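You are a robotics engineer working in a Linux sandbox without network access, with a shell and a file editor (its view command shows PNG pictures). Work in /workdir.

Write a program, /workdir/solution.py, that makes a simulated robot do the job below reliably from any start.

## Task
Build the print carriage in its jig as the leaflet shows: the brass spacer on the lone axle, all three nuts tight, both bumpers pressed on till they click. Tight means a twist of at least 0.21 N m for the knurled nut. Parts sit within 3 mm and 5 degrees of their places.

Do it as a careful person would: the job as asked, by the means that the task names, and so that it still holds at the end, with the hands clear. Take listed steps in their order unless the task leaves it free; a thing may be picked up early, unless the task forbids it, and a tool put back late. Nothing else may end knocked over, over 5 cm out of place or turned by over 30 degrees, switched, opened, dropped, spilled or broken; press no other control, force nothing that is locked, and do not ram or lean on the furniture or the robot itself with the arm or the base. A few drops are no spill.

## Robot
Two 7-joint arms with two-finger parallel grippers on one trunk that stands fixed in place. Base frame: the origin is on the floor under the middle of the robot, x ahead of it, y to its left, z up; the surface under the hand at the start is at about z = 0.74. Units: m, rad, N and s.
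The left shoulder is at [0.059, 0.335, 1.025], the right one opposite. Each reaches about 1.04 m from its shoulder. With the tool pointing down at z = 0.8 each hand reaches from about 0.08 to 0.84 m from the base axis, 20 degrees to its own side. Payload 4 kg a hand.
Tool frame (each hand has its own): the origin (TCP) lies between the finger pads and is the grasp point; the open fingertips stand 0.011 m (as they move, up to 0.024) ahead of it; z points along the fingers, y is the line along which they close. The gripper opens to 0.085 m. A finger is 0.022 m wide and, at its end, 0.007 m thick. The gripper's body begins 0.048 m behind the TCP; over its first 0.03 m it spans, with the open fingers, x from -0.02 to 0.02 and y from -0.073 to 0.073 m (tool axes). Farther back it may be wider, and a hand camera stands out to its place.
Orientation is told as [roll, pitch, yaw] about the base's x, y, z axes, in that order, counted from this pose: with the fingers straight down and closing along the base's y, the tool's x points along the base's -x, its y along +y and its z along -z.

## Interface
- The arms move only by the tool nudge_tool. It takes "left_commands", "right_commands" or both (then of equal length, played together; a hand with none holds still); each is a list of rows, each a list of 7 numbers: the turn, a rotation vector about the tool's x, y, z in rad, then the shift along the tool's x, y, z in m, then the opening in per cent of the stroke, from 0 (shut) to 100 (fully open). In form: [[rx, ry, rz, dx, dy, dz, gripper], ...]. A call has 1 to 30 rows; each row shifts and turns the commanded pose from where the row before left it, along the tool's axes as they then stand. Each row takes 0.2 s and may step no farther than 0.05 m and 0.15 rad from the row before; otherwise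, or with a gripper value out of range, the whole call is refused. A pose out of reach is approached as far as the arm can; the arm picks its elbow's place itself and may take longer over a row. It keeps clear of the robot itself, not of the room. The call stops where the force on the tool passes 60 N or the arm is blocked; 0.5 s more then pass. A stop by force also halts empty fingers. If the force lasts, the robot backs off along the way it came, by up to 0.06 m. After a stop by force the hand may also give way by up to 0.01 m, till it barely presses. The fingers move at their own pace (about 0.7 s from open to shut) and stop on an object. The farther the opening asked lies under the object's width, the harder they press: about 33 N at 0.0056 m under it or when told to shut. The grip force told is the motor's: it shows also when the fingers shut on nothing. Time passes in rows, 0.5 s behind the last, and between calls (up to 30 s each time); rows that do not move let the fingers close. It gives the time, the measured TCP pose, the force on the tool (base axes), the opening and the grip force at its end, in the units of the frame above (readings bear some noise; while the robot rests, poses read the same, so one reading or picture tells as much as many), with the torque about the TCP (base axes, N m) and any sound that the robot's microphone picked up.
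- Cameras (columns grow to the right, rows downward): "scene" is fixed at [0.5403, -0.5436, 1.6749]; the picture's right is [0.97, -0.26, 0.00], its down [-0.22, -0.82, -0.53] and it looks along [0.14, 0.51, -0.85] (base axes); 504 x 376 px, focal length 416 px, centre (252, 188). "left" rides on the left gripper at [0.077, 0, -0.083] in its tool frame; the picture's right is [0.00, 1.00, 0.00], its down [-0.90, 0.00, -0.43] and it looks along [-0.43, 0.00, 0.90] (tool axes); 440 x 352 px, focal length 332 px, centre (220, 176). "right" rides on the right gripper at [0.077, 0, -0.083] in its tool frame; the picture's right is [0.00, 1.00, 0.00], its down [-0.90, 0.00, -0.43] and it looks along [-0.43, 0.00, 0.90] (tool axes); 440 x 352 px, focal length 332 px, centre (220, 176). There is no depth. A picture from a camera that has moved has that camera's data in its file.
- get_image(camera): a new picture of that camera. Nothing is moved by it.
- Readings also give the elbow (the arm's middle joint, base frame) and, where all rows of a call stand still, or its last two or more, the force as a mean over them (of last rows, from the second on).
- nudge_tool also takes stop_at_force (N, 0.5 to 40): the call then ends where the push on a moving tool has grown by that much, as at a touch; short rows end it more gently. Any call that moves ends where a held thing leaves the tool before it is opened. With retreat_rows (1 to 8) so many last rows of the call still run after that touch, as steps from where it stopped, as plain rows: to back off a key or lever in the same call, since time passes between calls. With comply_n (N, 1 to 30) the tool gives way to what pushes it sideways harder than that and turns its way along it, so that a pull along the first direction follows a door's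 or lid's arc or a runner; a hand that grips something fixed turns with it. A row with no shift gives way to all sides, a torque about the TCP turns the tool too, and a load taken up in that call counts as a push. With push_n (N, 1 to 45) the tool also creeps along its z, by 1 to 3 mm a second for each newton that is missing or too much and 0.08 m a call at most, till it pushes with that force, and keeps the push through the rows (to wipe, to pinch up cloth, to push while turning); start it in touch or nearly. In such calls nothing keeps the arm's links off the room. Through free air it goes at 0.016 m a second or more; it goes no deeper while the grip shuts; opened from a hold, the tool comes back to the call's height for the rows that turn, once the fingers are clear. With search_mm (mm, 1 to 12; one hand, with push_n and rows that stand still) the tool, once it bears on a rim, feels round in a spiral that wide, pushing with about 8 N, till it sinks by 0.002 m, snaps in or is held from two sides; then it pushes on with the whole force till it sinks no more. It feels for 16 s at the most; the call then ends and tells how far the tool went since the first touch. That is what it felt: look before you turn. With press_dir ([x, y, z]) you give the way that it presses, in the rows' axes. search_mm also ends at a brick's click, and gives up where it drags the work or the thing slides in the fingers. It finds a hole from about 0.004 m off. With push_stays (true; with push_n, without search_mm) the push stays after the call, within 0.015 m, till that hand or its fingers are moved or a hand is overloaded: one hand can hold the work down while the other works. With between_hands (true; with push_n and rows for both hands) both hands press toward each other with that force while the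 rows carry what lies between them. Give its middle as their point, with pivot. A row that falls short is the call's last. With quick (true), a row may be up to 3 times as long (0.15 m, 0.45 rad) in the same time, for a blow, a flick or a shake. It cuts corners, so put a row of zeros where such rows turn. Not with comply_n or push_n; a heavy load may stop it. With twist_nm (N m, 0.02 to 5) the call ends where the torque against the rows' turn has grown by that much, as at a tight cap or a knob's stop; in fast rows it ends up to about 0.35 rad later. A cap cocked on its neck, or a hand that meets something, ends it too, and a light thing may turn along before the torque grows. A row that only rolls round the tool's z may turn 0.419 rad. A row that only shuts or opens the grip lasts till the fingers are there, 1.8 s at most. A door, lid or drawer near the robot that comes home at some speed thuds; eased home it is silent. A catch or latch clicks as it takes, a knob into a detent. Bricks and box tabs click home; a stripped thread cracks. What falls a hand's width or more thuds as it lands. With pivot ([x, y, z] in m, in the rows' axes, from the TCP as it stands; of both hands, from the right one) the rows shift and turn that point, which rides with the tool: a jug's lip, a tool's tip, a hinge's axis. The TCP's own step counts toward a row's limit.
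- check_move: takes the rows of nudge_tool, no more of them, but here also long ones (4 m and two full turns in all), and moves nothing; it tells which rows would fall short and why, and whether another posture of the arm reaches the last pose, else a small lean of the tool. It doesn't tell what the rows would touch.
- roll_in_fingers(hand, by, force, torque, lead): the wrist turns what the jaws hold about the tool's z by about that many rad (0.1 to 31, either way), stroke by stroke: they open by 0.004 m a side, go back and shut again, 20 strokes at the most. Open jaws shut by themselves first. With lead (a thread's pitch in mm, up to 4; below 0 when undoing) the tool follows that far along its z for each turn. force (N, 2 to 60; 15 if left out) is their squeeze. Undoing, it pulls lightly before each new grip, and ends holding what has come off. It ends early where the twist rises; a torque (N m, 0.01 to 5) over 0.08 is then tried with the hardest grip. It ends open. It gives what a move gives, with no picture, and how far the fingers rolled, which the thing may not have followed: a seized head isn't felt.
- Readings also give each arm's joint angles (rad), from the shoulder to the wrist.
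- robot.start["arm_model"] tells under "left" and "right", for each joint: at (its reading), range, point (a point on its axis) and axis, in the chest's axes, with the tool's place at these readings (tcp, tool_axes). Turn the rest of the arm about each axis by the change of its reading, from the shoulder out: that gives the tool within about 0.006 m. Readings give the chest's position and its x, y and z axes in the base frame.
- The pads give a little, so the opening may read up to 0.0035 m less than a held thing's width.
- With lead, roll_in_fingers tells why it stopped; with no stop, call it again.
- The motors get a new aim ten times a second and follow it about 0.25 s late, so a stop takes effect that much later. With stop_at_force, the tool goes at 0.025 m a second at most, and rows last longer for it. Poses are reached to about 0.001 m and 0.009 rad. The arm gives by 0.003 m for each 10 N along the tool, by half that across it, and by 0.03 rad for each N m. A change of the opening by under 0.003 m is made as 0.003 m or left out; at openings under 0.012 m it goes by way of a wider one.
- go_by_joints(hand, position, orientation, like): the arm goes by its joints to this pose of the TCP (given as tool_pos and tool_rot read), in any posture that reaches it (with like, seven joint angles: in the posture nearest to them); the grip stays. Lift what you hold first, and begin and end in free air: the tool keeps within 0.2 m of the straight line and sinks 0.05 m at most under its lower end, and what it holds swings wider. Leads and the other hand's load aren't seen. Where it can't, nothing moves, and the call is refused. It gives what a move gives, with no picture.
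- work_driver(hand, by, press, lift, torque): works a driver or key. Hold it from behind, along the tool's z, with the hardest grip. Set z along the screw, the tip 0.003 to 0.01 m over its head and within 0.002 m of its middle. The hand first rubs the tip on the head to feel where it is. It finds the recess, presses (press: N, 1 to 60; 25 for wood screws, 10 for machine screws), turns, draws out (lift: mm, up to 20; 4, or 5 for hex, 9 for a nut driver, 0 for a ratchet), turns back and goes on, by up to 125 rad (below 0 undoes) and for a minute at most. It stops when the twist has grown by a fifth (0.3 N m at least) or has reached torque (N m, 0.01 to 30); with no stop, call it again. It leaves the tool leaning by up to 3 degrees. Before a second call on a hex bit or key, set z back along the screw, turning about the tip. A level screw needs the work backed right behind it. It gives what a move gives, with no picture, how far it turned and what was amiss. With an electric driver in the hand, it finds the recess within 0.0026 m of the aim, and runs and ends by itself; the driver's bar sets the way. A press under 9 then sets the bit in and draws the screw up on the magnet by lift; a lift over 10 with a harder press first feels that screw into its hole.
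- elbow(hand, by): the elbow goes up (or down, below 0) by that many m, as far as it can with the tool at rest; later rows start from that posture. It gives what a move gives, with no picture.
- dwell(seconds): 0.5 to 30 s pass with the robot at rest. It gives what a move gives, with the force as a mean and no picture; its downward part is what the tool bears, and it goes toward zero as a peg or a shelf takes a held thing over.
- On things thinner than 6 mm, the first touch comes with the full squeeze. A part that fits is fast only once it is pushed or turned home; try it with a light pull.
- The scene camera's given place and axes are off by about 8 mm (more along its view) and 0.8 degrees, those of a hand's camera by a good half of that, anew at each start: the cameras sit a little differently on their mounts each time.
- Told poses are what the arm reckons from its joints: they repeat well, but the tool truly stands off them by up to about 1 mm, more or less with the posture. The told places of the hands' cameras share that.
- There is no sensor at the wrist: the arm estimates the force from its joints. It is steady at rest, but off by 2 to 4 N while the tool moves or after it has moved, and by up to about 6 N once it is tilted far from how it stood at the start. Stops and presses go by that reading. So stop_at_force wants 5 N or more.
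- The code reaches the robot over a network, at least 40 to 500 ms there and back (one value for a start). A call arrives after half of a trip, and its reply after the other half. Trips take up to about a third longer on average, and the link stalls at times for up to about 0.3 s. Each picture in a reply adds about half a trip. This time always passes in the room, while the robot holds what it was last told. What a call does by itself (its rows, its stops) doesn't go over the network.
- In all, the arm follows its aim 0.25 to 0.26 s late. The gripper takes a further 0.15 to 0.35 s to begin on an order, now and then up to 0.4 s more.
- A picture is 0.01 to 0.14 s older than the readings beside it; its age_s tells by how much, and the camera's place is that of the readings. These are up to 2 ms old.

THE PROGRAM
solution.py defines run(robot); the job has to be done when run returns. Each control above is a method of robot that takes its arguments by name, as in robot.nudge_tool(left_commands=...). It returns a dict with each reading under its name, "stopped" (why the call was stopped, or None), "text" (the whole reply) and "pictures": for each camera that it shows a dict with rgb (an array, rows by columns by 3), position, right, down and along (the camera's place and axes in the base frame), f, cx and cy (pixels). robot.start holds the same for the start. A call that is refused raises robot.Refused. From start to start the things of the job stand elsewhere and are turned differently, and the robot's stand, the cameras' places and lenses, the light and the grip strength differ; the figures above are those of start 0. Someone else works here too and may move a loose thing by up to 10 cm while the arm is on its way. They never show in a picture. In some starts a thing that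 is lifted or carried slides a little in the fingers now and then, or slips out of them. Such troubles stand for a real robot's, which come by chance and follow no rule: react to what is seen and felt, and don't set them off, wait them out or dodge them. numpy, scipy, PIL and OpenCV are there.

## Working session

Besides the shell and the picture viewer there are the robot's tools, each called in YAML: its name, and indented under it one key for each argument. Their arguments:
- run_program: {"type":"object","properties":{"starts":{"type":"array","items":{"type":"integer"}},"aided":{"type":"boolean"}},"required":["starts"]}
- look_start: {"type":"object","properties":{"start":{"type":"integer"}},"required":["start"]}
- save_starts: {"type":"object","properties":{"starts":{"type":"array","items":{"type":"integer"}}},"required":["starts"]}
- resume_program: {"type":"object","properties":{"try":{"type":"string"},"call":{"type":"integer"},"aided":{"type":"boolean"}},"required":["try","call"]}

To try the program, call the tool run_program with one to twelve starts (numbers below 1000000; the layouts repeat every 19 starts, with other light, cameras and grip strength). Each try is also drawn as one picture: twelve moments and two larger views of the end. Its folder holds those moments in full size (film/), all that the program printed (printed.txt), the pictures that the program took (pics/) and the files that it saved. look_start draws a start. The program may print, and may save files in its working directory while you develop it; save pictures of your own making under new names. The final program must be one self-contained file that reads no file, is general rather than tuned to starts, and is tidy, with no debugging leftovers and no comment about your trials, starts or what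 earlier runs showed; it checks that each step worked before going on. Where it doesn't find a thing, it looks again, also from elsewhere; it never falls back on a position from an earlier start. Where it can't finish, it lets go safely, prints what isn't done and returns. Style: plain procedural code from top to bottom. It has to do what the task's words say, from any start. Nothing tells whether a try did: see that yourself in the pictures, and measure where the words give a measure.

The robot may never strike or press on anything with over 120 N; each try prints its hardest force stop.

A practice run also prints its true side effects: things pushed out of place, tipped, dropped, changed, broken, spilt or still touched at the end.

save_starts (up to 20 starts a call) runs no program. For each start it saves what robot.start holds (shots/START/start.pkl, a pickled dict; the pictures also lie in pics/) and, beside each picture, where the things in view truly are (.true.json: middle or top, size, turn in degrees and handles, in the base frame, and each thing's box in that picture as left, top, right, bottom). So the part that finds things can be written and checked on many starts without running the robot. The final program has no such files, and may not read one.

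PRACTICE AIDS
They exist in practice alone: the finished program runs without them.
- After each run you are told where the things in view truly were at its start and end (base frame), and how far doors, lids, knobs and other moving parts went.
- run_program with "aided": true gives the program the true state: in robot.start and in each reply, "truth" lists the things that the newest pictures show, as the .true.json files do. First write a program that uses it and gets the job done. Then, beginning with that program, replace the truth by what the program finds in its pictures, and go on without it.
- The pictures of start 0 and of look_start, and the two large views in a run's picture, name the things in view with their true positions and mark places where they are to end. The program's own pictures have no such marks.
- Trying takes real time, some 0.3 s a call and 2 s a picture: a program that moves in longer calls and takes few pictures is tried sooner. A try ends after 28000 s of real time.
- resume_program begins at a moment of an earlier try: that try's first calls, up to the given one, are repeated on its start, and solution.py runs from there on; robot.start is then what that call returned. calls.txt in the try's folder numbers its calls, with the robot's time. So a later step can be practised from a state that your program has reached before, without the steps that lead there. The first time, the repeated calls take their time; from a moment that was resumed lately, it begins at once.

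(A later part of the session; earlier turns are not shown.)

```bash
cd /workdir; cat src/f_job.py; cat dev/hook.py; cat dev/x_slip.py
```

```text
# ---------------------------------------------------------------- taking up and setting down

def give_up_on(state, part, reason):
    """Strike off a part that is not as it was seen, so that it is looked for anew."""
    state.parts = [other for other in state.parts if other is not part]
    state.missed = part.pose[:3]
    raise RuntimeError(f"the {part.kind} {reason}")


def confirm(state, hand, part, pose):
    """Look at a part from behind its holding pose. Returns it as seen now, if it is still there."""
    travel(state, hand, within_reach(hand, pose - np.r_[0.08 * hand_axes(pose)[:, 2], 0, 0, 0]))
    state.parts = [other for other in state.parts if other is not part]
    for seen in take_note(state, look(state, hand), part):
        if seen.kind == part.kind and np.linalg.norm((seen.pose - part.pose)[:2]) < 0.02:
            return seen
    give_up_on(state, part, "is no longer where it was seen")


def grasp(state, hand, part, grip, pose):
    """Lower the open fingers round a part, and shut them on it."""
    if lower(state, hand, pose[2], 0.004) and measured(state, hand)[2] > pose[2] + (0.003 if part.tilt is None else 0.007):
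        give_up_on(state, part, "is not clear for the fingers")
    set_opening(state, hand, 0.0)
    if not -0.004 < width(state, hand) - grip.span < (0.0015 if part.tilt is None else 0.007):
        give_up_on(state, part, "is not squarely in the fingers")
    offset = turned(measured(state, hand)[:3] - part.pose[:3], -pose[5])
    state.held = SimpleNamespace(**{**vars(grip), "offset": np.array([offset[0], grip.offset[1], offset[2]])})
    state.parts = [other for other in state.parts if other is not part]


def pick_up(state, hand, part, grip):
    kind = part.kind
    set_opening(state, hand, STROKE)
    part = confirm(state, hand, part, best_pose(hand, grip, part.pose, 0.03, obstacles(state, part))[1])
    _, pose = best_pose(hand, grip, part.pose, 0.03, obstacles(state, part))
    if pose is None:
        raise RuntimeError(f"the {kind} has to be taken another way")
    hover = raised(pose, 0.027 - TIP_GAP[kind])
    state.opening[hand] = grip.span + (0.02 if kind == "brass spacer" else 0.016)
    if abs(wrapped(hover[5] - state.aim[hand][5])) < 0.6:
        move(state, hand, hover, step=0.02)
    else:
        travel(state, hand, hover)
    seen, trust = locate(look(state, hand), kind, part.pose, 0.005)
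    if trust < 0.5 or np.linalg.norm((seen - part.pose)[:2]) > 0.004:
        give_up_on(state, part, "is not between the fingers")
    move(state, hand, hover + np.r_[(seen - part.pose)[:2], 0, 0, 0, 0])
    part.pose = seen
    grasp(state, hand, part, grip, pose)


def ease_fingers(state, hand, by):
    """Open the fingers a little. If their part is gone already, note where it was missed."""
    if state.held and not still_held(state, hand):
        state.missed = state.aim[hand][:3]
    state.held = None
    set_opening(state, hand, max(width(state, hand) + by, state.opening[hand]))


def let_go(state, hand):
    ease_fingers(state, hand, 0.012)
    rise(state, hand)


def put_on_table(state, hand, pose):
    """Carry the held part until it stands on the table with the hand at this pose."""
    travel(state, hand, raised(pose, 0.015))
    lower(state, hand, pose[2] - 0.006)
    state.parts.append(standing_part(state.held.kind, held_pose(state.held, pose), 0.5))


def set_down(state, hand, fitter):
    put_on_table(state, hand, resting_pose(state, hand, fitter))
    let_go(state, hand)


def stand_back(state, *hands):
    """Set down what is held, and park the arms."""
    for hand in hands:
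        if not np.array_equal(state.aim[hand], park_pose(hand)):
            if still_held(state, hand):
                rise(state, hand)
                set_down(state, hand, hand)
            else:
                let_go(state, hand)
            park(state, hand)


# ---------------------------------------------------------------- getting a lost part back

def search_poses(state):
    """Hands and poses to look from: where a part was missed, round the jig, and then ever new places."""
    hands = sorted(SIDE, key=lambda hand: 0 if state.missed is None else np.linalg.norm(state.missed - SHOULDER[hand]))
    if state.missed is not None:
        close, high = [hand_at(hands[0], np.r_[state.missed[:2], TABLE + z], 0.3, 0.1) for z in (0.15, 0.25)]
        yield hands[0], close
        yield hands[0], drawn_back(state, hands[0], high)
    for hand in hands * 3:
        for pose in calibration_poses(state, hand)[::3] + survey_poses(state, hand, 1.0):
            yield hand, pose


def examine(state, hand, kind, guess):
    """The fallen part near a guess, as three views from round it show it; None if they show none.

    Its tilt is told in quarter turns. The yaw of a part on its side is the way that its top points."""
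    points, corners = obstacles(state), np.vstack(solid(kind))
    poses = [within_reach(hand, hand_at(hand, raised(guess, 0.075 + np.ptp(corners) / 2), turn))
             for turn in (0.3, 1.9, 3.5, 1.1, 5.0, 2.7)]
    poses = sorted(poses, key=lambda pose: round(crowding(pose, WIDTH[kind], points)))[:3]
    views = [blanked(make_view(picture, state.colour[hand], state.mount[hand]), kind, state.jig, state.parts + state.fitted)
             for picture in pictures_from(state, hand, sorted(poses, key=lambda pose: twist(hand, pose)))]
    middle, axes, trust = fit_fallen(views, kind, guess)
    tilt = np.arccos(axes[2, 2]) / (np.pi / 2)
    x, y, _ = axes[:, 2 if round(tilt) == 1 else 0]
    drop = HEIGHT[kind] / 2 if kind == "yoke" else -min(corners @ axes[2])
    pose = np.r_[middle[:2], max(middle[2] - drop, TABLE), np.arctan2(y, x)]
    by_jig = box_distance(relative(middle, state.jig), *JIG_HALF) < np.ptp(corners) / 2
    if trust > 0.3 and over_table(state, middle) and pose[2] < (PLATE_TOP + 0.06 if by_jig else TABLE + 0.008):
        return SimpleNamespace(kind=kind, pose=pose, trust=trust, tilt=tilt)
    return None


def turn_upright(state, hand, quarters, leans):
    """Set the held part down, and stand it up by quarter turns, each in a new hold of the leaning hand."""
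    grip, upright = state.held, tipping_pose(state, hand)
    heights = np.array([HEIGHT[grip.kind] - WAIST[grip.kind], WIDTH[grip.kind] / 2, WAIST[grip.kind]])
    put_on_table(state, hand, upright)
    for quarter in range(2 - quarters, 2):
        before, after = quarter_turn(grip.kind, upright, leans, heights[quarter:quarter + 2])
        ease_fingers(state, hand, 0.006)
        move(state, hand, raised(state.aim[hand], 0.008), raised(before, 0.008), step=0.005)
        lower(state, hand, before[2])
        set_opening(state, hand, 0.0)
        state.held = grip
        move(state, hand, raised(before, 0.025), raised(after, 0.025), raised(after, 0.008), step=0.01)
        lower(state, hand, after[2] - 0.004)
    ease_fingers(state, hand, 0.008)
    move(state, hand, raised(state.aim[hand], 0.05), raised(upright, 0.07), step=0.015)


def rescue(state, part):
    """Take up a fallen part, and put it on the open table: upright, where the hold allows."""
    state.open_table |= part_distance(part, state.ground) < 0.012
    points = obstacles(state)
    cost, hand, grip = way_to_fetch(part, points)
    if hand is None:
        raise RuntimeError(f"the fallen {part.kind} is out of reach")
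    stand_back(state, *[other for other in SIDE if other != hand])
    _, pose = best_pose(hand, grip, part.pose, 0.03, points)
    state.opening[hand] = grip.span + 0.016
    travel(state, hand, raised(pose, 0.03))
    grasp(state, hand, part, grip, pose)
    rise(state, hand)
    state.examined = []
    quarters = round(part.tilt) % (3 if part.kind in ("bumper", "nut") else 2)
    if quarters and abs(part.tilt - quarters) < 0.3 and abs(grip.lean) < 0.1 and grip.span == WIDTH[part.kind]:
        top_ahead = quarters == 1 and np.cos(part.pose[3] - pose[5]) > 0
        turn_upright(state, hand, quarters, TIPPING[::-1] if top_ahead else TIPPING)
    else:
        set_down(state, hand, hand)


def search(state, kind, count):
    """Look from place after place until so many parts of this kind stand ready, or a fallen one is put right."""
    for hand, pose in search_poses(state):
        if len(parts_of(state, kind)) >= count:
            break
        stand_back(state, *[other for other in SIDE if other != hand])
        state.opening[hand] = STROKE
        travel(state, hand, within_reach(hand, pose))
        view = look(state, hand)
        take_note(state, view)
        state.parts = [part for part in state.parts if part.kind != kind or part.trust >= 0.5]
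        for guess in strays(state, view, kind):
            tries = sum(np.linalg.norm((guess - old)[:2]) < 0.015 for old in state.examined)
            if len(parts_of(state, kind)) < count and tries < 2:
                state.examined.append(guess)
                part = examine(state, hand, kind, guess)
                if part:
                    state.missed = part.pose[:3]
                    rescue(state, part)
                    break
    state.missed = None
    stand_back(state, *SIDE)


# ---------------------------------------------------------------- fitting

def press(state, hand, push, rows, **options):
    """Press straight down with a force."""
    down = -hand_axes(state.aim[hand])[2]
    nudge(state, hand, [STILL] * rows, push_n=push, press_dir=down.tolist(), **options)


def bring_over(state, hand, pose, depth):
    """Carry the held part to just over its peg or axle, and take up the arm's slack."""
    travel(state, hand, within_reach(hand, raised(pose, depth + 0.012)))
    near = raised(pose, depth + 0.004)
    move(state, hand, near, step=0.003)
    state.aim[hand][[0, 1, 5]] = measured(state, hand)[[0, 1, 5]]
    move(state, hand, near)


def slide_on(state, hand, height, slack):
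    """Lower the held part until it rests with the hand near this height. Where it is caught, feel for the hole."""
    for _ in range(8):
        before = measured(state, hand)[2]
        lower(state, hand, height - 0.006)
        if not still_held(state, hand):
            break
        resting = measured(state, hand)[2] > before - 0.002
        if measured(state, hand)[2] < height + (slack if resting else 0.0025):
            return
        if resting:
            press(state, hand, 12, 2, search_mm=4)
    raise RuntimeError(f"the {state.held.kind} does not go down onto its seat")


def press_home(state, hand, pose):
    """Press a bumper home with the shut fingertips, which cannot pull it off again as a grip can."""
    top = raised(pose, HEIGHT["bumper"] - TIP_GAP["bumper"])
    ease_fingers(state, hand, 0.012)
    for push in (32, 45, 45):
        follow(state, hand, [raised(state.aim[hand], top[2] + 0.012 - state.aim[hand][2])], 0.008)
        state.aim[hand] = measured(state, hand)
        set_opening(state, hand, 0.0)
        move(state, hand, raised(top, 0.01))
        lower(state, hand, top[2] - 0.004)
        press(state, hand, push, 12)
        if state.clicked:
            return
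    raise RuntimeError("the bumper does not click")


def screw_down(state, hand):
    """Turn a nut down its thread until it is tight."""
    rolled = 0.0
    for _ in range(6):
        state.reply = state.robot.roll_in_fingers(hand=hand, by=31, lead=1.25, torque=0.38)
        rolled += state.reply["fingers rolled"]
        if state.reply["stopped"]:
            break
    state.aim[hand], state.opening[hand], state.held = measured(state, hand), width(state, hand), None
    if rolled < 20 or not state.reply["stopped"]:
        raise RuntimeError("the nut does not run down its thread")


def seen_seated(state, hand, kind, seat):
    """Whether a picture shows a part of this kind on the seat."""
    pose = seat_pose(state, hand, seat)
    colour, inner, outer = COLOUR_RING[kind]
    state.opening[hand] = STROKE
    for turn in (0.4, 1.2):
        travel(state, hand, within_reach(hand, hand_at(hand, raised(pose[:3], 0.08), turn)))
        view = look(state, hand)
        seen, trust = locate(view, kind, pose, 0.004)
        share = colour_share(view, pose, HEIGHT[kind], (inner + outer) / 2000, colour)
        if (share > 0.4 and trust > 0.3 or trust > 0.7) and np.linalg.norm((seen - pose)[:2]) < 0.003:
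            return True
    return False


def fit(state, hand, seat, goal):
    """Fit the held part. A loose-fitting one that slips out over its axle may still come to sit right."""
    kind, pose = state.held.kind, holding_pose(state.held, goal)
    try:
        bring_over(state, hand, pose, seat_depth(kind, seat))
        state.clicked = False
        slide_on(state, hand, pose[2] + (NUT_TRAVEL if kind == "nut" else 0.0), 0.007 if kind == "bumper" else 0.01)
    except RuntimeError:
        if still_held(state, hand) or kind in ("bumper", "nut") or np.linalg.norm((state.aim[hand] - pose)[:2]) > 0.02:
            raise
    state.missed = goal[:3]
    if kind == "bumper":
        press_home(state, hand, pose)
    if kind == "nut":
        screw_down(state, hand)
    let_go(state, hand)
    if not seen_seated(state, hand, kind, seat):
        raise RuntimeError(f"the {kind} is not seen on its seat")
    state.missed = None
    state.fitted.append(standing_part(kind, goal, 1.0))


# ---------------------------------------------------------------- the job

def do_step(state, kind, seats):
    """Fit a part of this kind to each of the seats. Returns the seats that stay empty."""
    seats = list(seats)
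    for _ in range(8 * len(seats) + 6):
        try:
            stand_back(state, *SIDE)
            if seats and (state.missed is not None or not parts_of(state, kind)):
                search(state, kind, len(seats))
            if not seats or not parts_of(state, kind):
                break
            plan = plan_move(state, kind, seats)
            pick_up(state, plan.hand, plan.part, plan.grip)
            if plan.seat is None:
                set_down(state, plan.hand, plan.fitter)
            else:
                fit(state, plan.hand, plan.seat, plan.goal)
                seats.remove(plan.seat)
            park(state, plan.hand)
        except (RuntimeError, state.robot.Refused) as trouble:
            print(f"Trying again: {trouble}.")
    return seats


def run(robot):
    state = SimpleNamespace(robot=robot, reply=robot.start, aim={}, opening=dict.fromkeys(SIDE, STROKE), held=None,
                            clicked=False, colour={}, mount={}, plate={}, parts=[], fitted=[], missed=None, examined=[],
                            dice=np.random.default_rng(0))
    steps = list(STEPS)
    try:
        for hand in SIDE:
            settle(state, hand)
        state.jig = find_plate(state)
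        state.ground = grid([*state.jig[:2], TABLE], 0.7, MAP_CELL)
        state.open_table = np.zeros(state.ground.shape[:2], bool)
        for hand in SIDE:
            get_bearings(state, hand)
        while steps and not do_step(state, *steps[0]):
            steps.pop(0)
        stand_back(state, *SIDE)
        travel(state, "right", within_reach("right", hand_at("right", raised(state.jig[:3], 0.17) - [0.06, 0.04, 0], 0.3)))
    except (RuntimeError, robot.Refused) as trouble:
        print(f"Giving up: {trouble}.")
    if steps:
        print("Not done:", ", ".join(kind + "s" * (len(seats) > 1) for kind, seats in steps))
    else:
        print("The carriage is built.")


# ================================================================ development hook
import builtins as _b, time as _t, pickle as _p, traceback as _tb
_LOG = open("log.txt", "w"); _S = {}
np.set_printoptions(suppress=True, linewidth=200, legacy="1.25")
def _log(*a):
    _b.print(f"{_S.get('clock', 0):6.1f} #{_S.get('n', 0):<3d}", *a, file=_LOG); _LOG.flush()
def print(*a):
    _log("PRINT", *a); _S["p"] = _S.get("p", 0) + 1
    if _S["p"] < 16 or not str(a[0]).startswith("Trying"): _b.print(f"{_S.get('clock', 0):.0f}", *[str(x).replace("Trying again: ", "")[:110] for x in a])
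class _Robot:
    def __init__(self, robot): self._r = robot; self.start = robot.start; self.Refused = robot.Refused
    def __getattr__(self, name):
        def call(**k):
            try: r = getattr(self._r, name)(**k)
            except self.Refused as e:
                _log("REFUSED", name, e); raise
            _S["n"] = _S.get("n", 0) + 1
            if name == "get_image":
                _S["truth"] = r.get("truth"); _S["pic"] = r["pictures"][k["camera"]]; return r
            _S["clock"] = r.get("clock", 0)
            h = k.get("hand") or ("left" if "left_commands" in k else "right")
            opts = {a: b for a, b in k.items() if a in ("stop_at_force", "push_n", "by", "torque")}
            extra = [l for l in r["text"].splitlines() if any(w in l for w in ("heard", "stopped", "went", "rolled", "strokes"))]
            _log("  .", name[:5], h[0], len(k.get(h + "_commands", [])), opts or "", r[h + "_tool_pos"], r[h + "_tool_rot"], "F", r[h + "_wrist_force"], "w", r[h + "_width"], *[l[:150] for l in extra])
            return r
        return call
def _short(x):
    if isinstance(x, np.ndarray): return str(np.round(x, 4).tolist()) if x.size < 8 else "arr"
    if isinstance(x, SimpleNamespace): return "" if hasattr(x, "robot") or hasattr(x, "rgb") else "{" + " ".join(f"{k}={_short(v)}" for k, v in vars(x).items()) + "}"
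    if isinstance(x, (list, tuple)): return "(" + ",".join(map(_short, x[:14])) + ")"
    return f"{x:.4g}" if isinstance(x, float) else str(x)
def _wrap(name, args=True):
    f = globals()[name]
    def g(*a, **k):
        t = _t.process_time(); r = f(*a, **k)
        if _tb.extract_stack(limit=2)[0].name in ("spot_parts", "plan_move"): return r
        _log(name.upper(), *([_short(x) for x in a] if args else []), "->", _short(r), f"[{_t.process_time() - t:.1f}s]"); return r
    globals()[name] = g
for _n in ("find_plate", "plan_move", "seen_seated", "resting_pose", "tipping_pose", "bring_over", "search", "strays", "examine", "rescue", "way_to_fetch"): _wrap(_n)
for _n in ("calibrate", "confirm"): _wrap(_n, False)
_locate = locate
def locate(view, kind, guess, within, *a):
    pose, trust = _locate(view, kind, guess, within, *a)
    if _tb.extract_stack(limit=2)[0].name not in ("spot_parts", "calibrate", "<listcomp>", "spot_plate"):
        _log("locate", kind, "d(mm)", np.round((pose - guess) * 1000, 1).tolist(), f"{trust:.2f}")
    return pose, trust
_blanked = blanked
def blanked(view, kind, jig, parts):
    _S.setdefault("raw", []).append(view); _S["raw"] = _S["raw"][-3:]; _S["known"] = (jig, list(parts))
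    return _blanked(view, kind, jig, parts)
def _pack(vs): return dict(rgb=[v.rgb.astype(np.float16) for v in vs], views=[{k: x for k, x in vars(v).items() if k not in ("rgb", "layers")} for v in vs], known=_S["known"], truth=_S["truth"], n=_S["n"], lost=_S.get("lost"))
_fit_fallen = fit_fallen
def fit_fallen(views, kind, guess):
    r = _fit_fallen(views, kind, guess); _S["f"] = _S.get("f", 0) + 1
    if _S["f"] < 40: _p.dump(dict(**_pack(_S["raw"]), kind=kind, guess=guess, fit=r), open(f"fallen_{_S['f']}.pkl", "wb"))
    _log("  fit", _S["f"], np.round(r[0], 4), f"tilt {np.degrees(np.arccos(r[1][2, 2])):.0f} trust {r[2]:.2f}", [(t["name"][:12], t["centre"], t["yaw"], t["tilt"]) for t in _S["truth"] or [] if np.linalg.norm((np.array(t["centre"]) - r[0])[:2]) < 0.025])
    return r
_strays = strays
def strays(state, view, kind):
    r = _strays(state, view, kind); _S["s"] = _S.get("s", 0) + 1
    if _S["s"] < 60: _p.dump(dict(**_pack([view]), kind=kind, found=r), open(f"stray_{_S['s']}.pkl", "wb"))
    return r
_do_step = do_step
def do_step(state, kind, seats):
    _log("STEP", kind, [(p.kind[:3], *np.round(p.pose[:2], 3).tolist()) for p in state.parts])
    _p.dump({k: v for k, v in vars(state).items() if k not in ("robot", "ground", "reply")}, open(f"state_{kind.replace(' ', '_')}.pkl", "wb"))
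    if kind == _STOP: return seats
    return _do_step(state, kind, seats)
_run = run
def run(robot):
    try: _run(_Robot(robot))
    except Exception:
        _log(_tb.format_exc()); raise
_STOP = None
# injected slips: the fingers open in motion on the last stretch to the seat (or over it)
import zlib as _z
_SLIPS = {"brass spacer": 1, "round spacer": 2, "wheel": 2, "bumper": 2, "yoke": 1, "nut": 2}; _BACK = 5; _AT_SEAT = 0.2
_bring_over = bring_over
def bring_over(state, hand, pose, depth):
    kind = state.held.kind
    if _SLIPS.get(kind, 0) > 0:
        _SLIPS[kind] -= 1
        _S["arm"] = np.random.default_rng(_z.crc32(state.jig.tobytes()) + sum(_SLIPS.values()))
    try: return _bring_over(state, hand, pose, depth)
    finally: _S["arm"] = None
_follow = follow
def follow(state, hand, path, step=0.04, **options):
    _S["level"] = step == 0.03
    return _follow(state, hand, path, step, **options)
_nudge = nudge
def nudge(state, hand, rows, **options):
    if not (_S.get("arm") and _S.get("level") and rows[-1] is STILL): return _nudge(state, hand, rows, **options)
    rng, _S["arm"] = _S["arm"], None
    if rng.uniform() < _AT_SEAT: rows = rows + [STILL] * 3; k = len(rows) - 1
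    else: k = max(len(rows) - 1 - int(rng.integers(1, _BACK + 1)), 0)
    wide = 100 * (width(state, hand) + 0.008) / STROKE
    full = [[*map(float, row), 0.0 if i < k else wide] for i, row in enumerate(rows[:k + 3])][-30:]
    state.robot.nudge_tool(**{hand + "_commands": full})
    state.reply = state.robot.nudge_tool(**{hand + "_commands": [[0, 0, 0, 0, 0, -0.012, wide], [0, 0, 0, 0, 0, -0.012, wide], STILL + [0.0]]})
    state.aim[hand] = measured(state, hand)
    return "injected slip"
_ease = ease_fingers
def ease_fingers(state, hand, by):
    if state.held and not still_held(state, hand):
        kind = state.held.kind; now = measured(state, hand)
        state.opening[hand] = STROKE; _ease(state, hand, by); take_picture(state, "scene"); T = list(_S["truth"] or []); take_picture(state, hand)
        T += [t for t in _S["truth"] or [] if all(t["centre"] != u["centre"] for u in T)]
        known = [p.pose for p in state.parts + state.fitted if p.kind == kind]
        T = [t for t in T if t["name"] == _NAME[kind] and all(np.linalg.norm(np.array(t["centre"]) - raised(p[:3], HEIGHT[kind] / 2)) > 0.009 for p in known)]
        _S["lost"] = T
        near = [(np.round(1000 * relative(np.array(t["centre"]), state.jig)).astype(int).tolist(), t["tilt"]) for t in T]
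        print(f"LOST {kind} at {np.round(1000 * relative(now[:3], state.jig)).astype(int).tolist()} -> {near}")
    else: _ease(state, hand, by)
_NAME = {'nut':'knurled nut','bumper':'end bumper','round spacer':'round wheel spacer','brass spacer':'hex wheel spacer','wheel':'guide wheel','yoke':'wheel yoke'}
def screw_down(state, hand):
    state.reply = state.robot.roll_in_fingers(hand=hand, by=4, lead=1.25, torque=0.38)
    state.aim[hand], state.opening[hand], state.held = measured(state, hand), width(state, hand), None
_seen_seated = seen_seated
def seen_seated(state, hand, kind, seat):
    return _seen_seated(state, hand, kind, (*seat[:2], seat[2] + 0.006) if kind == "nut" else seat)
_search_poses = search_poses
def search_poses(state):
    for k, x in enumerate(_search_poses(state)):
        if k < 10: yield x
_print = print
def print(*a):
    if "injected" in str(a[0]): _log(*a)
    else: _print(*a)
```

```bash
cd /workdir; cat dev/t_fp.py; cat dev/t_st.py; ls runs | tail -12; ls runs/018_start54 | head -50
```

```text
# offline refit of fallen_N.pkl files; overlay in /tmp/m.png (raw+model | evidence) x 3 views
import sys,pickle,time,os; sys.path.insert(0,'dev')
from sol import *
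np.set_printoptions(suppress=True,precision=3)
NAME={'nut':'knurled nut','bumper':'end bumper','round spacer':'round wheel spacer','brass spacer':'hex wheel spacer','wheel':'guide wheel','yoke':'wheel yoke'}
def load(f):
    d=pickle.load(open(f,'rb'))
    d['vs']=[SimpleNamespace(**{k:x for k,x in v.items() if k!='evidence'},rgb=r.astype(np.float32)) for v,r in zip(d['views'],d['rgb'])]
    S=pickle.load(open(os.path.dirname(f)+f"/state_{d['kind'].replace(' ','_')}.pkl",'rb'))
    st=SimpleNamespace(jig=d['known'][0],parts=d['known'][1],fitted=[],open_table=d.get('open_table',S['open_table']),missed=None)
    st.ground=d['origin']+grid([0.7,0.7,0],0.7,MAP_CELL) if 'origin' in d else None
    if st.ground is None:
        import re
        l=[l for l in open(os.path.dirname(f)+'/log.txt') if 'FIND_PLATE' in l][0]
        x,y=map(float,re.search(r'\[([^\]]+)\]',l).group(1).split(',')[:2]); st.ground=grid([x,y,TABLE],0.7,MAP_CELL)
    if d['kind']=='nut': st.parts=[p for p in st.parts if p.kind!='yoke' or p.pose[2]>.76]
    d['state']=st
    return d
def one(f):
    d=load(f); kind=d['kind']; t0=time.time()
    vs=[with_evidence(d['state'],v,kind) for v in d['vs']]
    m,ax,tr=fit_fallen(vs,d['state'].jig,kind,d['guess'])
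    T=[t for t in (d['truth'] or []) if np.linalg.norm((np.array(t['centre'])-m)[:2])<.03 and t['name']==NAME[kind]] or [t for t in d['lost'] or [] if np.linalg.norm((np.array(t['centre'])-m)[:2])<.03]
    line=f"{f[5:-4].replace('_start',':').replace('/fallen_',':'):11s} {kind[:6]:6s} {(1000*relative(m,d['state'].jig)).round().astype(int).tolist()} tilt {np.degrees(np.arccos(ax[2,2])):.0f} trust {tr:.2f} "+str([((1000*(m-t['centre'])).round().astype(int).tolist(),t['tilt']) for t in T[:1]])
    ims=[]
    for v in vs:
        p=project(v,m); r=v.focus*(0.1 if kind=='yoke' else 0.035)/np.linalg.norm(m-v.eye)
        M=np.array([[r/80,0,p[0]-r],[0,r/80,p[1]-r]])
        w=lambda a: cv2.warpAffine(a,M,(160,160),flags=cv2.WARP_INVERSE_MAP|cv2.INTER_LINEAR)
        im=w(np.clip(v.rgb[...,::-1],0,255).astype(np.uint8))
        for pc in solid(kind):
            q=(project(v,pc@ax.T+m)-p+r)*80/r
            cv2.polylines(im,[cv2.convexHull(np.int32(q*16))],True,(0,255,0),1,cv2.LINE_AA,4)
        ims+=[im,cv2.cvtColor(w(np.uint8(127+127*v.evidence[...,0])),cv2.COLOR_GRAY2BGR)]
    return line,np.hstack(ims)
if __name__=='__main__':
    from multiprocessing import Pool
    with Pool(2) as P: R=P.map(one,sys.argv[1:])
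    for l,_ in R: print(l)
    cv2.imwrite('/tmp/m.png',np.vstack([im for _,im in R[:9]]))
# show stray_N.pkl: raw | blanked with telltale and found patches
import sys,pickle; sys.path.insert(0,'dev')
from sol import *
from t_fp import load
ims=[]
for f in sys.argv[1:]:
    d=load(f); v=d['vs'][0]; kind=d['kind']; b=blanked(v,kind,*d['known'])
    a=np.clip(v.rgb[...,::-1],0,255).astype(np.uint8).copy(); c=np.clip(b.rgb[...,::-1],0,255).astype(np.uint8).copy()
    c[telltale(kind,colour_masks(b.rgb))]=(255,0,255)
    P=spot_patches(b,kind)
    for p in P: cv2.circle(c,tuple(project(v,p).astype(int).tolist()),14,(0,255,0),1)
    for t in d['lost'] or []: cv2.circle(a,tuple(project(v,np.array(t['centre'])).astype(int).tolist()),4,(0,255,255),1)
    print(f,kind,len(P),[(t['centre'],t['tilt']) for t in d['lost'] or []]); ims.append(np.hstack([a,c]))
cv2.imwrite('/tmp/m.png',np.vstack(ims))
017_start44
017_start45
017_start46
017_start47
018_start49
018_start50
018_start51
018_start52
018_start53
018_start54
018_start55
018_start56
calls.txt
fallen_1.pkl
fallen_2.pkl
film
film.png
log.txt
pics
printed.txt
solution.py
state_brass_spacer.pkl
stray_1.pkl
stray_10.pkl
stray_11.pkl
stray_12.pkl
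stray_2.pkl
stray_3.pkl
stray_4.pkl
stray_5.pkl
stray_6.pkl
stray_7.pkl
stray_8.pkl
stray_9.pkl
```

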